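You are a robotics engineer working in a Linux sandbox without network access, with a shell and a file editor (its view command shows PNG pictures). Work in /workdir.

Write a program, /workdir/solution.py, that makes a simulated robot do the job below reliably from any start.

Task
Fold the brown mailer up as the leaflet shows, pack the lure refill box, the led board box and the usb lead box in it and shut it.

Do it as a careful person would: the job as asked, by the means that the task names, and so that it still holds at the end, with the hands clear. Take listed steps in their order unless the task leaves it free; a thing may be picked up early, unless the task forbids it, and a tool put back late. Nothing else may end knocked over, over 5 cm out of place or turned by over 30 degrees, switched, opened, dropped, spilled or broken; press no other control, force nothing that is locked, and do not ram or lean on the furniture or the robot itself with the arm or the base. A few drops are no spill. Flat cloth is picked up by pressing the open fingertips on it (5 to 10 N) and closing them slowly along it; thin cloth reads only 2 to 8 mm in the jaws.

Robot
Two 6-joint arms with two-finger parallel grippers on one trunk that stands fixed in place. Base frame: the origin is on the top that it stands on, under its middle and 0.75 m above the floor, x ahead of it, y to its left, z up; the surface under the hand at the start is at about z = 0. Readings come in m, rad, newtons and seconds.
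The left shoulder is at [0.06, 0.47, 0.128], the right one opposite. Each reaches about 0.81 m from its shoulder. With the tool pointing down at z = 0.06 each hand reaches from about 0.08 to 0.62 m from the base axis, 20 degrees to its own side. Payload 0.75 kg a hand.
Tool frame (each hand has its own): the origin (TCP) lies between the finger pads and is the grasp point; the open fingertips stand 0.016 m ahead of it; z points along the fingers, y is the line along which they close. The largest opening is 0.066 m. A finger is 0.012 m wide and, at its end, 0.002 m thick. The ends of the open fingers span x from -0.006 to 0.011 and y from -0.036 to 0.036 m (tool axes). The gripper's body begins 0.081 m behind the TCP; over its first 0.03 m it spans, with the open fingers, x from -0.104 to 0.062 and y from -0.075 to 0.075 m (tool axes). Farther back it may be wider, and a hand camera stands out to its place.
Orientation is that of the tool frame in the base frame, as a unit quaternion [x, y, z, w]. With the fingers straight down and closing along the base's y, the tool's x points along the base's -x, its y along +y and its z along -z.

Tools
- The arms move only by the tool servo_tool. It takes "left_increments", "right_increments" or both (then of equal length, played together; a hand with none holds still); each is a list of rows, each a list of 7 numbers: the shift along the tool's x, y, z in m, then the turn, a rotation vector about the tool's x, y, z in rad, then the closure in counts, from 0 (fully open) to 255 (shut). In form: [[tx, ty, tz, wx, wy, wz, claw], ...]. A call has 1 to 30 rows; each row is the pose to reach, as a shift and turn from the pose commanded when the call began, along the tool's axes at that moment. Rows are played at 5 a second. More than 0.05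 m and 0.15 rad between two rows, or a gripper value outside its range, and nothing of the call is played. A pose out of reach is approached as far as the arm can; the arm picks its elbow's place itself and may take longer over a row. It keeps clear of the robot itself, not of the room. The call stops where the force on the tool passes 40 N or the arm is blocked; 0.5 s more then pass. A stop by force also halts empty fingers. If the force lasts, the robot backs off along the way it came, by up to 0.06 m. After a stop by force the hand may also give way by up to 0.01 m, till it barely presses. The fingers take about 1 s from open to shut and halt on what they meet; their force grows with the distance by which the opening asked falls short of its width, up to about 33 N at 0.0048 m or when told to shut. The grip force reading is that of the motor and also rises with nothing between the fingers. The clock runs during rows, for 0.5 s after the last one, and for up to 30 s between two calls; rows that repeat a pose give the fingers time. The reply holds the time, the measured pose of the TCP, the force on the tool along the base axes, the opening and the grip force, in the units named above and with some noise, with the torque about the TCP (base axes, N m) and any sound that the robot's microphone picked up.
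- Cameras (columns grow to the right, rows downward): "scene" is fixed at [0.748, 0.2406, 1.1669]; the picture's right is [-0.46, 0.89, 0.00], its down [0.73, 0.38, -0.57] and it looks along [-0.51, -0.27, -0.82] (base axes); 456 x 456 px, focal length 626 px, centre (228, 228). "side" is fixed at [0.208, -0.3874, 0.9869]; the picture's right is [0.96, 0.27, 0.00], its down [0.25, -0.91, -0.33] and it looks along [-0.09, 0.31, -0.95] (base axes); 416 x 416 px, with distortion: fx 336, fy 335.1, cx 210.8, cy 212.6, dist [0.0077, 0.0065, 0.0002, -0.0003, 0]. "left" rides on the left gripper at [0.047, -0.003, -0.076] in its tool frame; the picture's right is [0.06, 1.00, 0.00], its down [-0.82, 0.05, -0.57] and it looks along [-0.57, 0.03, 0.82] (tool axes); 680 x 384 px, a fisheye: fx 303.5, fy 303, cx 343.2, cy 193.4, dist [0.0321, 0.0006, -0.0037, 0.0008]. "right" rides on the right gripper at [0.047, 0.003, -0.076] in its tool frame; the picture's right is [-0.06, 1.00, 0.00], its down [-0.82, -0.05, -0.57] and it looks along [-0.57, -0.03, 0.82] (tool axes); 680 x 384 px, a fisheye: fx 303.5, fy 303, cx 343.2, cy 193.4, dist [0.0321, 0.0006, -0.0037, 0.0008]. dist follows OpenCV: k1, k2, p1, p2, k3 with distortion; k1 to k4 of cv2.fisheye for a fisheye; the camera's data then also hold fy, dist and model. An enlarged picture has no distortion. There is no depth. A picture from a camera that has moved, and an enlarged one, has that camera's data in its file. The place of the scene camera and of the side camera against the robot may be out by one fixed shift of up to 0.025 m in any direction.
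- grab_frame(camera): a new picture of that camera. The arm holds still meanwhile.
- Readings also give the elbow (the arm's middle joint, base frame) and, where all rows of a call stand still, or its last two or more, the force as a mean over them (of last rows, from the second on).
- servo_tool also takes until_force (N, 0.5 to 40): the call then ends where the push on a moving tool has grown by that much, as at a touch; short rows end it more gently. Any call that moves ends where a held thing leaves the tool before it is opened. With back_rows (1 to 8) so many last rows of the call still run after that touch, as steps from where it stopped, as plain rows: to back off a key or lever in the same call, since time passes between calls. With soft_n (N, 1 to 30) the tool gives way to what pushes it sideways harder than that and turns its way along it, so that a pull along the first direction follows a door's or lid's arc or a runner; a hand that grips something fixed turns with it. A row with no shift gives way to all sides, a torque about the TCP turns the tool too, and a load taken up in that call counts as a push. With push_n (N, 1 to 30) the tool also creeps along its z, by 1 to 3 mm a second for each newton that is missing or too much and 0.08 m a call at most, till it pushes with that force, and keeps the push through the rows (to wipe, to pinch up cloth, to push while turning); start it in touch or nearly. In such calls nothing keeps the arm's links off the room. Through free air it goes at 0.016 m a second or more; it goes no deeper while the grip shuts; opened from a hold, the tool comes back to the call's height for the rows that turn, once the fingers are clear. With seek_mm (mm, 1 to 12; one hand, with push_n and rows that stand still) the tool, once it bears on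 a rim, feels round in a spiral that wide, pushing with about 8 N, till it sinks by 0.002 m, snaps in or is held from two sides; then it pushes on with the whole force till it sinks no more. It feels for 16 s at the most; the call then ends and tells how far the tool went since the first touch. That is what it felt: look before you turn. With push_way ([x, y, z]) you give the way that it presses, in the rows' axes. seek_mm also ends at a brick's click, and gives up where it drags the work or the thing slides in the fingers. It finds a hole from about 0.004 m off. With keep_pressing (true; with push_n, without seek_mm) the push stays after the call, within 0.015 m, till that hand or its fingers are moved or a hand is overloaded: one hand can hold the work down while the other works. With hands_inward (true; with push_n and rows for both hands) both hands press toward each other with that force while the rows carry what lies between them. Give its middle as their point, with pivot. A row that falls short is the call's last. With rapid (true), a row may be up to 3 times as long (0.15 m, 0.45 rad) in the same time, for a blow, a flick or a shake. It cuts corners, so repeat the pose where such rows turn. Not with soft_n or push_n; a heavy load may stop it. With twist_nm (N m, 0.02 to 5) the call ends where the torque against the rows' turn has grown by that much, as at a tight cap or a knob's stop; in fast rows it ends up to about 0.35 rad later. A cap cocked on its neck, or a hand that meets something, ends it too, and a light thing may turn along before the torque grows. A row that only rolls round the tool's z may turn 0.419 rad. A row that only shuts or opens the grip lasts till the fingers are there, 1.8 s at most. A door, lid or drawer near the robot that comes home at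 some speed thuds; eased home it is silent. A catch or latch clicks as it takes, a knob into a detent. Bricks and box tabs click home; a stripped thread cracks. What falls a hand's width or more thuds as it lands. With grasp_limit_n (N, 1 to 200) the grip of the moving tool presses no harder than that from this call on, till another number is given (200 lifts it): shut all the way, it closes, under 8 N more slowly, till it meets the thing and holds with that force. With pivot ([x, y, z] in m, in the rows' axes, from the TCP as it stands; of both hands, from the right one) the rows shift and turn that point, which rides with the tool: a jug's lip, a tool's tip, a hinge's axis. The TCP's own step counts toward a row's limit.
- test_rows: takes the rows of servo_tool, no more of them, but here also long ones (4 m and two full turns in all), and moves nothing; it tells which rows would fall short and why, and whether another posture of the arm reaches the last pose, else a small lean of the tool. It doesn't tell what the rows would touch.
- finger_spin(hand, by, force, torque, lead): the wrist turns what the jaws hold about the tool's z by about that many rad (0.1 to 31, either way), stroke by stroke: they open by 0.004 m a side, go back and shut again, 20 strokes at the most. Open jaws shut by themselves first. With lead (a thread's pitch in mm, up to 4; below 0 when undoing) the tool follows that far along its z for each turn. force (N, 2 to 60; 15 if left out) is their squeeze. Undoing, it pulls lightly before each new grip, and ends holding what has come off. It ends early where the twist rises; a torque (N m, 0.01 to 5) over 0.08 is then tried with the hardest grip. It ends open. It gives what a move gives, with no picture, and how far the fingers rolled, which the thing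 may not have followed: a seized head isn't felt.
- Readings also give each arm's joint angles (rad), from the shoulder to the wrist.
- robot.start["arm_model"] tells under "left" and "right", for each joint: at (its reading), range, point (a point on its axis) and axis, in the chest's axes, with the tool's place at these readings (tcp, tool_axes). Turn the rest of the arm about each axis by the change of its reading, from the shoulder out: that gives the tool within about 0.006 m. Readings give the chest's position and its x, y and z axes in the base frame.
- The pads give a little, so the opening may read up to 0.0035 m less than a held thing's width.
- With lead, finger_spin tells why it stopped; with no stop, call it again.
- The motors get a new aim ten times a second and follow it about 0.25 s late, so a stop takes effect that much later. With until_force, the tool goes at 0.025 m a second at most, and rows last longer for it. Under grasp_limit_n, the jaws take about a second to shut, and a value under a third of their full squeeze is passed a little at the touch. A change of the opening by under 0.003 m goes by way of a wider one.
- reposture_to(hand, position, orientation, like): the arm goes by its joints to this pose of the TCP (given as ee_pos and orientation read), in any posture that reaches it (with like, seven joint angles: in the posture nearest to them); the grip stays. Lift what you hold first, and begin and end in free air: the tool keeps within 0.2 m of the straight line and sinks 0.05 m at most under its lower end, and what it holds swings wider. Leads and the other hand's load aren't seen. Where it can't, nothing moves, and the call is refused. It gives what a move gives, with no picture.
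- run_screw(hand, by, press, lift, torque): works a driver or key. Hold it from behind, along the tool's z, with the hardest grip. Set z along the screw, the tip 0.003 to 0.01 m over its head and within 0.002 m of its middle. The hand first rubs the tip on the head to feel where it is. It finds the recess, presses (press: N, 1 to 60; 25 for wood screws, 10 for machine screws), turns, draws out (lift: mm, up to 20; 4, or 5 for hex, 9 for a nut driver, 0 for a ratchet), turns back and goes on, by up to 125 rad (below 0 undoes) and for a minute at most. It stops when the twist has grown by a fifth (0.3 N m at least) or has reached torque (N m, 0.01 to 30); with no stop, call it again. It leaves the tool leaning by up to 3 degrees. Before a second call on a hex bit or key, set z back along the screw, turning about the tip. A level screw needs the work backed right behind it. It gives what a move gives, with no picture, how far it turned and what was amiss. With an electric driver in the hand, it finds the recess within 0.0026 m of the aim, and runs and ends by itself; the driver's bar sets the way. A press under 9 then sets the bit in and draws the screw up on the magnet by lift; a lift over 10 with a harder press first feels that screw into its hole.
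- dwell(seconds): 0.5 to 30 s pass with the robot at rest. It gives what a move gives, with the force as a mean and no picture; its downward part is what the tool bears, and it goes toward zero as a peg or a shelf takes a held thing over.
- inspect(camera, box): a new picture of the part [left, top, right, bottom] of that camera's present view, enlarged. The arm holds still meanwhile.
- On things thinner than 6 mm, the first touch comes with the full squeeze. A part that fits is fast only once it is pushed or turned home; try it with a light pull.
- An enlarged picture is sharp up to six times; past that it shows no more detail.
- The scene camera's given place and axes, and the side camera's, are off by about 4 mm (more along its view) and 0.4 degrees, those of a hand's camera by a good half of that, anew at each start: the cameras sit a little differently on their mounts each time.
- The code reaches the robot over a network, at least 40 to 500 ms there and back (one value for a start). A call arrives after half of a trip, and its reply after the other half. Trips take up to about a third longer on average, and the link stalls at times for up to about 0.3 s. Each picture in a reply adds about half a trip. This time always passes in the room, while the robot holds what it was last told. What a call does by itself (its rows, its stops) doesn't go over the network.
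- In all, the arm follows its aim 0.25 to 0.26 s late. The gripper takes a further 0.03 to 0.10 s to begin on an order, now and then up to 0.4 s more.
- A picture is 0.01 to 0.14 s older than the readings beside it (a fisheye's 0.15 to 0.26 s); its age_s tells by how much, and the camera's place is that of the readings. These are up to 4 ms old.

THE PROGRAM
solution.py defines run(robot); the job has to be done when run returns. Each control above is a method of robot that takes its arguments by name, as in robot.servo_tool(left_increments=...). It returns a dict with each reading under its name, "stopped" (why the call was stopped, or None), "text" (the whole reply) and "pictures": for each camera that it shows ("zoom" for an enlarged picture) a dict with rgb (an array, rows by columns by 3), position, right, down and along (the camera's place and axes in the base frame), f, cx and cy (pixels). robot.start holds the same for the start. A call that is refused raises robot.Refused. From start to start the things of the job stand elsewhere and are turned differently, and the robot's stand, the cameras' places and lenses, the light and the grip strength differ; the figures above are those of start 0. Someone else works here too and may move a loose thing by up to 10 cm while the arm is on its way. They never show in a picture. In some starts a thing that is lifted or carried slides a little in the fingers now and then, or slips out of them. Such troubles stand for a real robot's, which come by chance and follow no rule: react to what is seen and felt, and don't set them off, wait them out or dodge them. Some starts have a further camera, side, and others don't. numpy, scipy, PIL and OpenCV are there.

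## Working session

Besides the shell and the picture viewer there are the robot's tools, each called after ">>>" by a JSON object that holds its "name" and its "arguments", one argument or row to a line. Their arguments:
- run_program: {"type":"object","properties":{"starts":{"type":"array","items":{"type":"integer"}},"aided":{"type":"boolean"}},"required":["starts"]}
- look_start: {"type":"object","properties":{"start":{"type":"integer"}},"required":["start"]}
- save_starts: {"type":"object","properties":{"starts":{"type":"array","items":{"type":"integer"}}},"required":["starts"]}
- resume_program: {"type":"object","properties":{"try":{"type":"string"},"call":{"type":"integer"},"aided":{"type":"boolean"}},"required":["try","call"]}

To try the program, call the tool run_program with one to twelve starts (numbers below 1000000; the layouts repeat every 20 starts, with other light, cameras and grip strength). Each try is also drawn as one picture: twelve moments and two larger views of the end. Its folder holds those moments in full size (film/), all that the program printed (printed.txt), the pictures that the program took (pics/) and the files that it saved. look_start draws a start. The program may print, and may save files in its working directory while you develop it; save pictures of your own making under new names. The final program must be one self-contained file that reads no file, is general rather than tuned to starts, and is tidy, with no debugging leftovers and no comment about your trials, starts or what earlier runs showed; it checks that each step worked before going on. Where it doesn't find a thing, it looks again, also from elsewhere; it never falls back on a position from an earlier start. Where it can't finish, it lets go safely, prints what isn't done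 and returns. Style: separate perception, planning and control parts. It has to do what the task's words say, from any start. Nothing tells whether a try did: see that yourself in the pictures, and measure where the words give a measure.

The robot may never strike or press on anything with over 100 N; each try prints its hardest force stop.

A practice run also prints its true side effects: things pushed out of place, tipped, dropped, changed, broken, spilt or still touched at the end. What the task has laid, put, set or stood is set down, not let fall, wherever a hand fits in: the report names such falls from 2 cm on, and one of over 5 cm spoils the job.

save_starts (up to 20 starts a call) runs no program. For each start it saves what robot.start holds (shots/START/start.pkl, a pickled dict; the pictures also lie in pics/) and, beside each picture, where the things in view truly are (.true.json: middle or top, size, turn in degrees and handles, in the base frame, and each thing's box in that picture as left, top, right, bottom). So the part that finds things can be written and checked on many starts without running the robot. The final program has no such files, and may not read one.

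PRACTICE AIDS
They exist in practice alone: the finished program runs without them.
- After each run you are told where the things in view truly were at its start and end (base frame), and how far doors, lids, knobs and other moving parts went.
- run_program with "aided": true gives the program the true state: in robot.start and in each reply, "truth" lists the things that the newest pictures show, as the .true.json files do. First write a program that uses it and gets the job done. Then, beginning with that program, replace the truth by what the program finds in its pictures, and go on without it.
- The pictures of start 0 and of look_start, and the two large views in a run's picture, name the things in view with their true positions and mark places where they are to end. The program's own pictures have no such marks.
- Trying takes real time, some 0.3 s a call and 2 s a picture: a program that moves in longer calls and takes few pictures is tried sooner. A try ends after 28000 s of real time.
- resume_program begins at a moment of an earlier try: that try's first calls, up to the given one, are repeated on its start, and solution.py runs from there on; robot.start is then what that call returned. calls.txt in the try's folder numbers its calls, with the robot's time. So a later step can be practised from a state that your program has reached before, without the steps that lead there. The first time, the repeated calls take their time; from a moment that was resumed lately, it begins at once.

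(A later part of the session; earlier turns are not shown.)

>>> {"name": "run_program", "arguments": {
  "starts": [35,34,21,37],
  "aided": true
}}

```text
start 35: the program ran to its end; ended at 27 s after 21 calls; force stops 1, the hardest at 40 N; side effects: none; picture: runs/054_start35/film.png
truly, at the start (base frame, m): brown mailer middle [0.077, -0.215, 0.002], turned 10.0 degrees; lure refill box middle [0.349, 0.145, 0.02], turned -141.0 degrees; brown mailer inside top [0.076, -0.211, 0.003], turned 10.0 degrees; led board box middle [0.409, 0.08, 0.02], turned -137.0 degrees; usb lead box middle [0.468, 0.016, 0.021], turned -134.0 degrees; spares board middle [0.409, 0.08, 0.006], turned -137.0 degrees; brown mailer right lid wing middle [0.151, -0.024, 0.002], turned to 0.0 degrees (shut 90.0, open 0.0); brown mailer right back ear middle [0.175, -0.11, 0.002], turned to 0.0 degrees (shut 90.0, open 0.0); brown mailer right inner wall middle [0.268, -0.181, 0.002], turned to 0.0 degrees (shut 90.0, open 0.0); brown mailer right wall top middle [0.234, -0.187, 0.002], turned to 0.0 degrees (shut 90.0, open 0.0); brown mailer right front ear middle [0.205, -0.28, 0.002], turned to -0.0 degrees (shut 90.0, open 0.0); brown mailer right outer wall middle [0.2, -0.193, 0.002], turned to -0.0 degrees (shut 90.0, open 0.0); brown mailer lid middle [0.047, -0.043, 0.002], turned to -0.0 degrees (shut 90.0, open 0.0); brown mailer tuck flap middle [0.033, 0.039, 0.002], turned to -0.0 degrees (shut 90.0, open 0.0); brown mailer front wall middle [0.092, -0.301, 0.002], turned to 0.0 degrees (shut 90.0, open 0.0); brown mailer back wall middle [0.062, -0.128, 0.002], turned to -0.0 degrees (shut 90.0, open 0.0)
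truly, at the end (base frame, m): brown mailer middle [0.08, -0.207, 0.002], turned 8.0 degrees; lure refill box middle [0.349, 0.145, 0.02], turned -141.0 degrees; brown mailer inside top [0.08, -0.203, 0.003], turned 8.0 degrees; led board box middle [0.409, 0.08, 0.02], turned -137.0 degrees; usb lead box middle [0.468, 0.016, 0.021], turned -134.0 degrees; brown mailer right front ear middle [0.206, -0.275, 0.011], turned to -1.5 degrees (shut 90.0, open 0.0); brown mailer right outer wall middle [0.204, -0.189, 0.002], turned to -0.0 degrees (shut 90.0, open 0.0); brown mailer right wall top middle [0.239, -0.184, 0.002], turned to 0.2 degrees (shut 90.0, open 0.0); brown mailer right inner wall middle [0.273, -0.179, 0.002], turned to -0.0 degrees (shut 90.0, open 0.0); brown mailer front wall middle [0.092, -0.292, 0.012], turned to 20.5 degrees (shut 90.0, open 0.0); brown mailer right back ear middle [0.182, -0.105, 0.002], turned to 0.5 degrees (shut 90.0, open 0.0); brown mailer back wall middle [0.068, -0.119, 0.002], turned to -0.1 degrees (shut 90.0, open 0.0); brown mailer left front ear middle [-0.022, -0.307, 0.012], turned to -0.0 degrees (shut 90.0, open 0.0); brown mailer right lid wing middle [0.16, -0.019, 0.002], turned to 0.4 degrees (shut 90.0, open 0.0); brown mailer left outer wall middle [-0.043, -0.224, 0.002], turned to 0.0 degrees (shut 90.0, open 0.0); brown mailer lid middle [0.056, -0.034, 0.002], turned to 0.1 degrees (shut 90.0, open 0.0)
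truly, parts that move: brown mailer right lid wing turns from 90 (shut) to 0 (open) degrees: 0 at the start, 0 to 0.4 on the way, 0.4 at the end; brown mailer right back ear turns from 90 (shut) to 0 (open) degrees: 0 at the start, 0 to 0.5 on the way, 0.5 at the end; brown mailer right inner wall turns from 90 (shut) to 0 (open) degrees: 0 at the start, 0 to 0 on the way, -0 at the end; brown mailer right wall top turns from 90 (shut) to 0 (open) degrees: 0 at the start, 0 to 0.2 on the way, 0.2 at the end; brown mailer right front ear turns from 90 (shut) to 0 (open) degrees: -0 at the start, -1.5 to 0.4 on the way, -1.5 at the end; brown mailer right outer wall turns from 90 (shut) to 0 (open) degrees: -0 at the start, -0 to 0.8 on the way, -0 at the end; brown mailer lid turns from 90 (shut) to 0 (open) degrees: -0 at the start, -0 to 0.1 on the way, 0.1 at the end; brown mailer tuck flap turns from 90 (shut) to 0 (open) degrees: -0 at the start, -0 to -0 on the way, -0 at the end

start 34: the program ran to its end; ended at 63 s after 31 calls; force stops 0; side effects: mailer left side is still touched; picture: runs/054_start34/film.png
truly, at the start (base frame, m): brown mailer middle [0.223, 0.141, 0.002], turned -104.0 degrees; lure refill box middle [0.394, -0.308, 0.02], turned 24.0 degrees; brown mailer inside top [0.227, 0.14, 0.003], turned -104.0 degrees; led board box middle [0.354, -0.23, 0.02], turned 27.0 degrees; usb lead box middle [0.314, -0.152, 0.021], turned 31.0 degrees; spares board middle [0.354, -0.23, 0.006], turned 27.0 degrees; brown mailer lid middle [0.392, 0.099, 0.002], turned to -0.0 degrees (shut 90.0, open 0.0); brown mailer back wall middle [0.309, 0.12, 0.002], turned to -0.0 degrees (shut 90.0, open 0.0); brown mailer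 right lid wing middle [0.368, -0.003, 0.002], turned to 0.0 degrees (shut 90.0, open 0.0); brown mailer right back ear middle [0.28, 0.009, 0.002], turned to 0.0 degrees (shut 90.0, open 0.0); brown mailer tuck flap middle [0.473, 0.08, 0.002], turned to -0.0 degrees (shut 90.0, open 0.0); brown mailer right outer wall middle [0.193, 0.02, 0.002], turned to -0.0 degrees (shut 90.0, open 0.0); brown mailer left lid wing middle [0.418, 0.201, 0.002], turned to 0.0 degrees (shut 90.0, open 0.0); brown mailer left back ear middle [0.335, 0.232, 0.002], turned to 0.0 degrees (shut 90.0, open 0.0); brown mailer right wall top middle [0.185, -0.014, 0.002], turned to 0.0 degrees (shut 90.0, open 0.0); mailer leaflet middle [0.605, 0.056, 0.133], turned -92.0 degrees
truly, at the end (base frame, m): brown mailer middle [0.148, 0.254, 0.05], turned -106.0 degrees; lure refill box middle [0.394, -0.308, 0.02], turned 24.0 degrees; brown mailer inside top [0.152, 0.253, 0.051], turned -106.0 degrees; led board box middle [0.354, -0.23, 0.02], turned 27.0 degrees; usb lead box middle [0.314, -0.152, 0.021], turned 31.0 degrees; brown mailer left front ear middle [0.099, 0.381, 0.094], turned to 0.8 degrees (shut 90.0, open 0.0); brown mailer left outer wall middle [0.182, 0.371, 0.076], turned to 0.9 degrees (shut 90.0, open 0.0); brown mailer left wall top middle [0.192, 0.404, 0.083], turned to 0.2 degrees (shut 90.0, open 0.0); brown mailer left inner wall middle [0.201, 0.436, 0.091], turned to 0.4 degrees (shut 90.0, open 0.0); brown mailer front wall middle [0.066, 0.274, 0.071], turned to 17.4 degrees (shut 90.0, open 0.0); brown mailer left back ear middle [0.263, 0.34, 0.062], turned to 0.0 degrees (shut 90.0, open 0.0); brown mailer back wall middle [0.232, 0.232, 0.038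], turned to 1.5 degrees (shut 90.0, open 0.0); brown mailer right front ear middle [0.034, 0.166, 0.045], turned to -5.0 degrees (shut 90.0, open 0.0); brown mailer left lid wing middle [0.345, 0.308, 0.051], turned to 0.3 degrees (shut 90.0, open 0.0); brown mailer right outer wall middle [0.113, 0.137, 0.025], turned to 0.6 degrees (shut 90.0, open 0.0); brown mailer lid middle [0.315, 0.209, 0.03], turned to 1.3 degrees (shut 90.0, open 0.0)
truly, parts that move: brown mailer lid turns from 90 (shut) to 0 (open) degrees: -0 at the start, -0 to 3.6 on the way, 1.3 at the end; brown mailer back wall turns from 90 (shut) to 0 (open) degrees: -0 at the start, -0.1 to 4.2 on the way, 1.5 at the end; brown mailer right lid wing turns from 90 (shut) to 0 (open) degrees: 0 at the start, 0 to 2 on the way, 2 at the end; brown mailer right back ear turns from 90 (shut) to 0 (open) degrees: 0 at the start, 0 to 0.1 on the way, 0.1 at the end; brown mailer tuck flap turns from 90 (shut) to 0 (open) degrees: -0 at the start, -0 to 0.7 on the way, 0.6 at the end; brown mailer right outer wall turns from 90 (shut) to 0 (open) degrees: -0 at the start, -1.9 to 0.7 on the way, 0.6 at the end; brown mailer left lid wing turns from 90 (shut) to 0 (open) degrees: 0 at the start, 0 to 0.3 on the way, 0.3 at the end; brown mailer left back ear turns from 90 (shut) to 0 (open) degrees: 0 at the start, 0 to 0 on the way, 0 at the end

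start 21: the program ran to its end; ended at 72 s after 31 calls; force stops 0; side effects: mailer left side is still touched; picture: runs/054_start21/film.png
truly, at the start (base frame, m): brown mailer middle [0.091, -0.124, 0.002], turned 31.0 degrees; lure refill box middle [0.415, -0.066, 0.02], turned 2.0 degrees; brown mailer inside top [0.089, -0.12, 0.003], turned 31.0 degrees; led board box middle [0.407, 0.021, 0.02], turned 6.0 degrees; usb lead box middle [0.398, 0.109, 0.021], turned 9.0 degrees; spares board middle [0.407, 0.021, 0.006], turned 6.0 degrees; brown mailer right inner wall middle [0.259, -0.025, 0.002], turned to 0.0 degrees (shut 90.0, open 0.0); brown mailer right wall top middle [0.229, -0.042, 0.002], turned to 0.0 degrees (shut 90.0, open 0.0); brown mailer right outer wall middle [0.199, -0.06, 0.002], turned to -0.0 degrees (shut 90.0, open 0.0); brown mailer right back ear middle [0.146, 0.009, 0.002], turned to 0.0 degrees (shut 90.0, open 0.0); brown mailer right front ear middle [0.234, -0.14, 0.002], turned to -0.0 degrees (shut 90.0, open 0.0); brown mailer right lid wing middle [0.093, 0.08, 0.002], turned to 0.0 degrees (shut 90.0, open 0.0); brown mailer front wall middle [0.136, -0.199, 0.002], turned to 0.0 degrees (shut 90.0, open 0.0); brown mailer back wall middle [0.047, -0.048, 0.002], turned to -0.0 degrees (shut 90.0, open 0.0); brown mailer left front ear middle [0.036, -0.257, 0.002], turned to -0.0 degrees (shut 90.0, open 0.0); brown mailer lid middle [0.003, 0.026, 0.002], turned to -0.0 degrees (shut 90.0, open 0.0)
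truly, at the end (base frame, m): brown mailer middle [0.085, -0.259, 0.057], turned 48.0 degrees; lure refill box middle [0.415, -0.066, 0.02], turned 2.0 degrees; brown mailer inside top [0.082, -0.257, 0.057], turned 48.0 degrees; led board box middle [0.407, 0.021, 0.02], turned 6.0 degrees; usb lead box middle [0.398, 0.109, 0.021], turned 9.0 degrees; brown mailer left front ear middle [0.074, -0.393, 0.108], turned to 1.4 degrees (shut 90.0, open 0.0); brown mailer left outer wall middle [0.004, -0.35, 0.083], turned to 0.2 degrees (shut 90.0, open 0.0); brown mailer front wall middle [0.151, -0.31, 0.083], turned to 16.7 degrees (shut 90.0, open 0.0); brown mailer left wall top middle [-0.019, -0.375, 0.091], turned to 0.1 degrees (shut 90.0, open 0.0); brown mailer left inner wall middle [-0.042, -0.4, 0.098], turned to 0.0 degrees (shut 90.0, open 0.0); brown mailer left back ear middle [-0.055, -0.289, 0.063], turned to 0.9 degrees (shut 90.0, open 0.0); brown mailer back wall middle [0.019, -0.205, 0.038], turned to 0.5 degrees (shut 90.0, open 0.0); brown mailer right front ear middle [0.225, -0.226, 0.059], turned to 0.5 degrees (shut 90.0, open 0.0); brown mailer left lid wing middle [-0.115, -0.225, 0.053], turned to 1.1 degrees (shut 90.0, open 0.0); brown mailer right outer wall middle [0.167, -0.169, 0.03], turned to 0.5 degrees (shut 90.0, open 0.0); brown mailer lid middle [-0.046, -0.149, 0.03], turned to 10.0 degrees (shut 90.0, open 0.0)
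truly, parts that move: brown mailer right inner wall turns from 90 (shut) to 0 (open) degrees: 0 at the start, 0 to 1.3 on the way, 1.2 at the end; brown mailer right wall top turns from 90 (shut) to 0 (open) degrees: 0 at the start, 0 to 2.6 on the way, 1.2 at the end; brown mailer right outer wall turns from 90 (shut) to 0 (open) degrees: -0 at the start, -7.6 to 2.4 on the way, 0.5 at the end; brown mailer right back ear turns from 90 (shut) to 0 (open) degrees: 0 at the start, 0 to 0.1 on the way, 0 at the end; brown mailer right front ear turns from 90 (shut) to 0 (open) degrees: -0 at the start, -4.4 to 0.5 on the way, 0.5 at the end; brown mailer right lid wing turns from 90 (shut) to 0 (open) degrees: 0 at the start, 0 to 2.6 on the way, 1.8 at the end; brown mailer front wall turns from 90 (shut) to 0 (open) degrees: 0 at the start, -0.1 to 48 on the way, 16.7 at the end; brown mailer back wall turns from 90 (shut) to 0 (open) degrees: -0 at the start, -0.1 to 3 on the way, 0.5 at the end

start 37: the program ran to its end; ended at 70 s after 31 calls; force stops 0; side effects: mailer left inner is still touched; picture: runs/054_start37/film.png
truly, at the start (base frame, m): brown mailer middle [0.159, 0.157, 0.002], turned -81.0 degrees; lure refill box middle [0.175, -0.261, 0.02], turned -74.0 degrees; brown mailer inside top [0.163, 0.158, 0.003], turned -81.0 degrees; led board box middle [0.258, -0.232, 0.02], turned -71.0 degrees; usb lead box middle [0.341, -0.202, 0.021], turned -67.0 degrees; brown mailer right lid wing middle [0.347, 0.079, 0.002], turned to 0.0 degrees (shut 90.0, open 0.0); brown mailer right back ear middle [0.262, 0.056, 0.002], turned to 0.0 degrees (shut 90.0, open 0.0); brown mailer lid middle [0.331, 0.183, 0.002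], turned to -0.0 degrees (shut 90.0, open 0.0); spares board middle [0.258, -0.232, 0.006], turned -71.0 degrees; brown mailer tuck flap middle [0.413, 0.196, 0.002], turned to -0.0 degrees (shut 90.0, open 0.0); brown mailer back wall middle [0.246, 0.17, 0.002], turned to -0.0 degrees (shut 90.0, open 0.0); mailer leaflet middle [0.58, 0.014, 0.133], turned -86.0 degrees; brown mailer right outer wall middle [0.177, 0.033, 0.002], turned to -0.0 degrees (shut 90.0, open 0.0); brown mailer right wall top middle [0.183, -0.001, 0.002], turned to 0.0 degrees (shut 90.0, open 0.0); brown mailer right inner wall middle [0.188, -0.035, 0.002], turned to 0.0 degrees (shut 90.0, open 0.0); brown mailer left lid wing middle [0.316, 0.287, 0.002], turned to 0.0 degrees (shut 90.0, open 0.0)
truly, at the end (base frame, m): brown mailer middle [0.16, 0.205, 0.041], turned -91.0 degrees; lure refill box middle [0.175, -0.261, 0.02], turned -74.0 degrees; brown mailer inside top [0.164, 0.205, 0.042], turned -91.0 degrees; led board box middle [0.258, -0.232, 0.02], turned -71.0 degrees; usb lead box middle [0.341, -0.202, 0.021], turned -67.0 degrees; brown mailer left front ear middle [0.078, 0.316, 0.08], turned to -0.3 degrees (shut 90.0, open 0.0); brown mailer left inner wall middle [0.163, 0.394, 0.083], turned to 0.8 degrees (shut 90.0, open 0.0); brown mailer left wall top middle [0.162, 0.361, 0.074], turned to 1.1 degrees (shut 90.0, open 0.0); brown mailer left outer wall middle [0.162, 0.327, 0.066], turned to 2.5 degrees (shut 90.0, open 0.0); brown mailer front wall middle [0.075, 0.203, 0.059], turned to 18.8 degrees (shut 90.0, open 0.0); brown mailer left back ear middle [0.248, 0.318, 0.055], turned to 0.0 degrees (shut 90.0, open 0.0); brown mailer back wall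 middle [0.248, 0.205, 0.033], turned to 0.5 degrees (shut 90.0, open 0.0); brown mailer left lid wing middle [0.336, 0.309, 0.047], turned to 0.0 degrees (shut 90.0, open 0.0); brown mailer right front ear middle [0.075, 0.09, 0.037], turned to 0.0 degrees (shut 90.0, open 0.0); spares board middle [0.258, -0.232, 0.006], turned -71.0 degrees; brown mailer lid middle [0.334, 0.205, 0.027], turned to 1.0 degrees (shut 90.0, open 0.0)
truly, parts that move: brown mailer right lid wing turns from 90 (shut) to 0 (open) degrees: 0 at the start, 0 to 1.5 on the way, 1.5 at the end; brown mailer right back ear turns from 90 (shut) to 0 (open) degrees: 0 at the start, 0 to 0.9 on the way, 0.8 at the end; brown mailer lid turns from 90 (shut) to 0 (open) degrees: -0 at the start, -0 to 1 on the way, 1 at the end; brown mailer tuck flap turns from 90 (shut) to 0 (open) degrees: -0 at the start, -0 to 0.1 on the way, 0.1 at the end; brown mailer back wall turns from 90 (shut) to 0 (open) degrees: -0 at the start, -0 to 0.6 on the way, 0.5 at the end; brown mailer right outer wall turns from 90 (shut) to 0 (open) degrees: -0 at the start, -0 to 2.6 on the way, 1.6 at the end; brown mailer right wall top turns from 90 (shut) to 0 (open) degrees: 0 at the start, 0 to 1.6 on the way, 1.5 at the end; brown mailer right inner wall turns from 90 (shut) to 0 (open) degrees: 0 at the start, 0 to 1.4 on the way, 1.4 at the end
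```

```bash
cd /workdir; for s in 35 34 21 37; do echo "#### $s"; W=120 ./lg 054 $s | grep -v "anchor\|find the\|glance" | sed 's/(the readings.*//; s/cpu=.*@[0-9:]*//'; done
```

```text
#### 35
P (2, 10, (20, 25), 5)
 plan ('lift', 'front') 1.14 R:alo=-103,asi=-16,fli=-1 1s
[7] set r tip [102.8 -89.3   0.2] err [-1.7 -1.2 -0.2] F [-0. -0. 30.] op 66.1
   TEXT 8 ['stopped in row 3 (right hand): the force on the tool passed its limit at 40 N 
[8] grip STOPPED r tip [103.5 -87.9   0.4] err [0. 0. 0.] F [-1. -1.  1.] op 62.0
==  call 11 t=14  |  | [79, -207, 2] 8 t0
P (0.5, 10, (12, 20), 6)
 plan ('lift', 'front') 1.08 R:alo=-103,asi=0,fli=-1 0s
[16] set r tip [103.6 -87.3   0.4] err [-1.  -0.1 -0.2] F [-5. -3. 33.] op 64.8
[17] grip r tip [103.9 -85.8   0. ] err [-0.8  2.4  0.4] F [-4.  2. 26.] op 61.3
[18] fold r tip [104.  -73.1  26.2] err [-0.7  3.   1.5] F [-5. -7. 29.] op 55.4
== FW=20 call 21 t=27  | FW=20 | [80, -207, 2] 8 t0
#### 34
P (2, 10, (20, 25), 5)
 plan ('lift', 'front') 0.75 L:alo=-103,asi=16,fli=-1 1s
[7] set l tip [101.  -90.2   2.6] err [-3.9 -1.9  3. ] F [ 2. -1. 18.] op 66.0
[8] grip l tip [101.2 -95.1   2.3] err [-3.7 -6.4  3.5] F [-3. -6. 31.] op 56.2
[9] fold l tip [105.2 -76.8  25.3] err [ 0.3 -0.4  1.4] F [ -6. -10.  22.] op 55.9
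  [12] NO sh0.59 mv [-6.3  7.6  1.9] BAD FW=24/31 BW=0/4 FW~90 RFE~90
   TEXT 17 ['the left upper arm leant on something, up to 4 N']
  [31] seen sh0.17 mv [ -96.7 -101.4   -0.3] BAD FW=35/17 RFE=0/-5 FW~90 BW~90 L~90 TF~90
dev.Trouble: the mailer cannot be made out

#### 21
P (2, 10, (20, 25), 5)
 plan ('lift', 'front') 0.28 R:alo=-103,asi=0,fli=-1 1s
[7] set r tip [103.7 -88.7   0.5] err [-1.1 -0.6 -0.7] F [ 0.  1. 14.] op 66.1
[8] grip r tip [104.  -90.6  -0.1] err [-0.8 -2.3 -0.4] F [-4. -1. 17.] op 55.9
[9] fold r tip [105.  -77.7  23.2] err [ 0.4 -1.1 -2.5] F [-5. -9. 18.] op 55.4
  [12] NO sh0.32 mv [-3.9 10.1  1.2] BAD FW=24/31 ROW=0/-8 FW~90 LFE~90 RFE~90
  [31] seen sh0.02 mv [-125.6   48.   -36.2] BAD FW=32/17 L=0/10 FW~90 L~90 TF~90 LFE~90
dev.Trouble: the mailer cannot be made out

#### 37
P (2, 10, (20, 25), 5)
 plan ('lift', 'front') 0.81 L:alo=103,asi=-32,fli=-1 1s
[7] set l tip [-102.3  -88.1    2. ] err [-0.8  0.3 -0.8] F [-1.  2. 23.] op 66.0
[8] grip l tip [-101.3  -90.3    1.4] err [ 0.2 -1.6 -0.6] F [-1.  0. 24.] op 55.6
[9] fold l tip [-100.7  -76.9   23.6] err [ 0.6  0.7 -4. ] F [-1. -2. 17.] op 55.2
  [12] NO sh0.56 mv [ 1.2 17.6 -0.4] BAD FW=29/24 LOW=0/-6 FW~2 LFE~90
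  [31] seen sh0.23 mv [-60.9  -8.3  -6.1] BAD FW=24/19 FW~90 L~90 TF~90 LFE~90
dev.Trouble: the mailer cannot be made out
```

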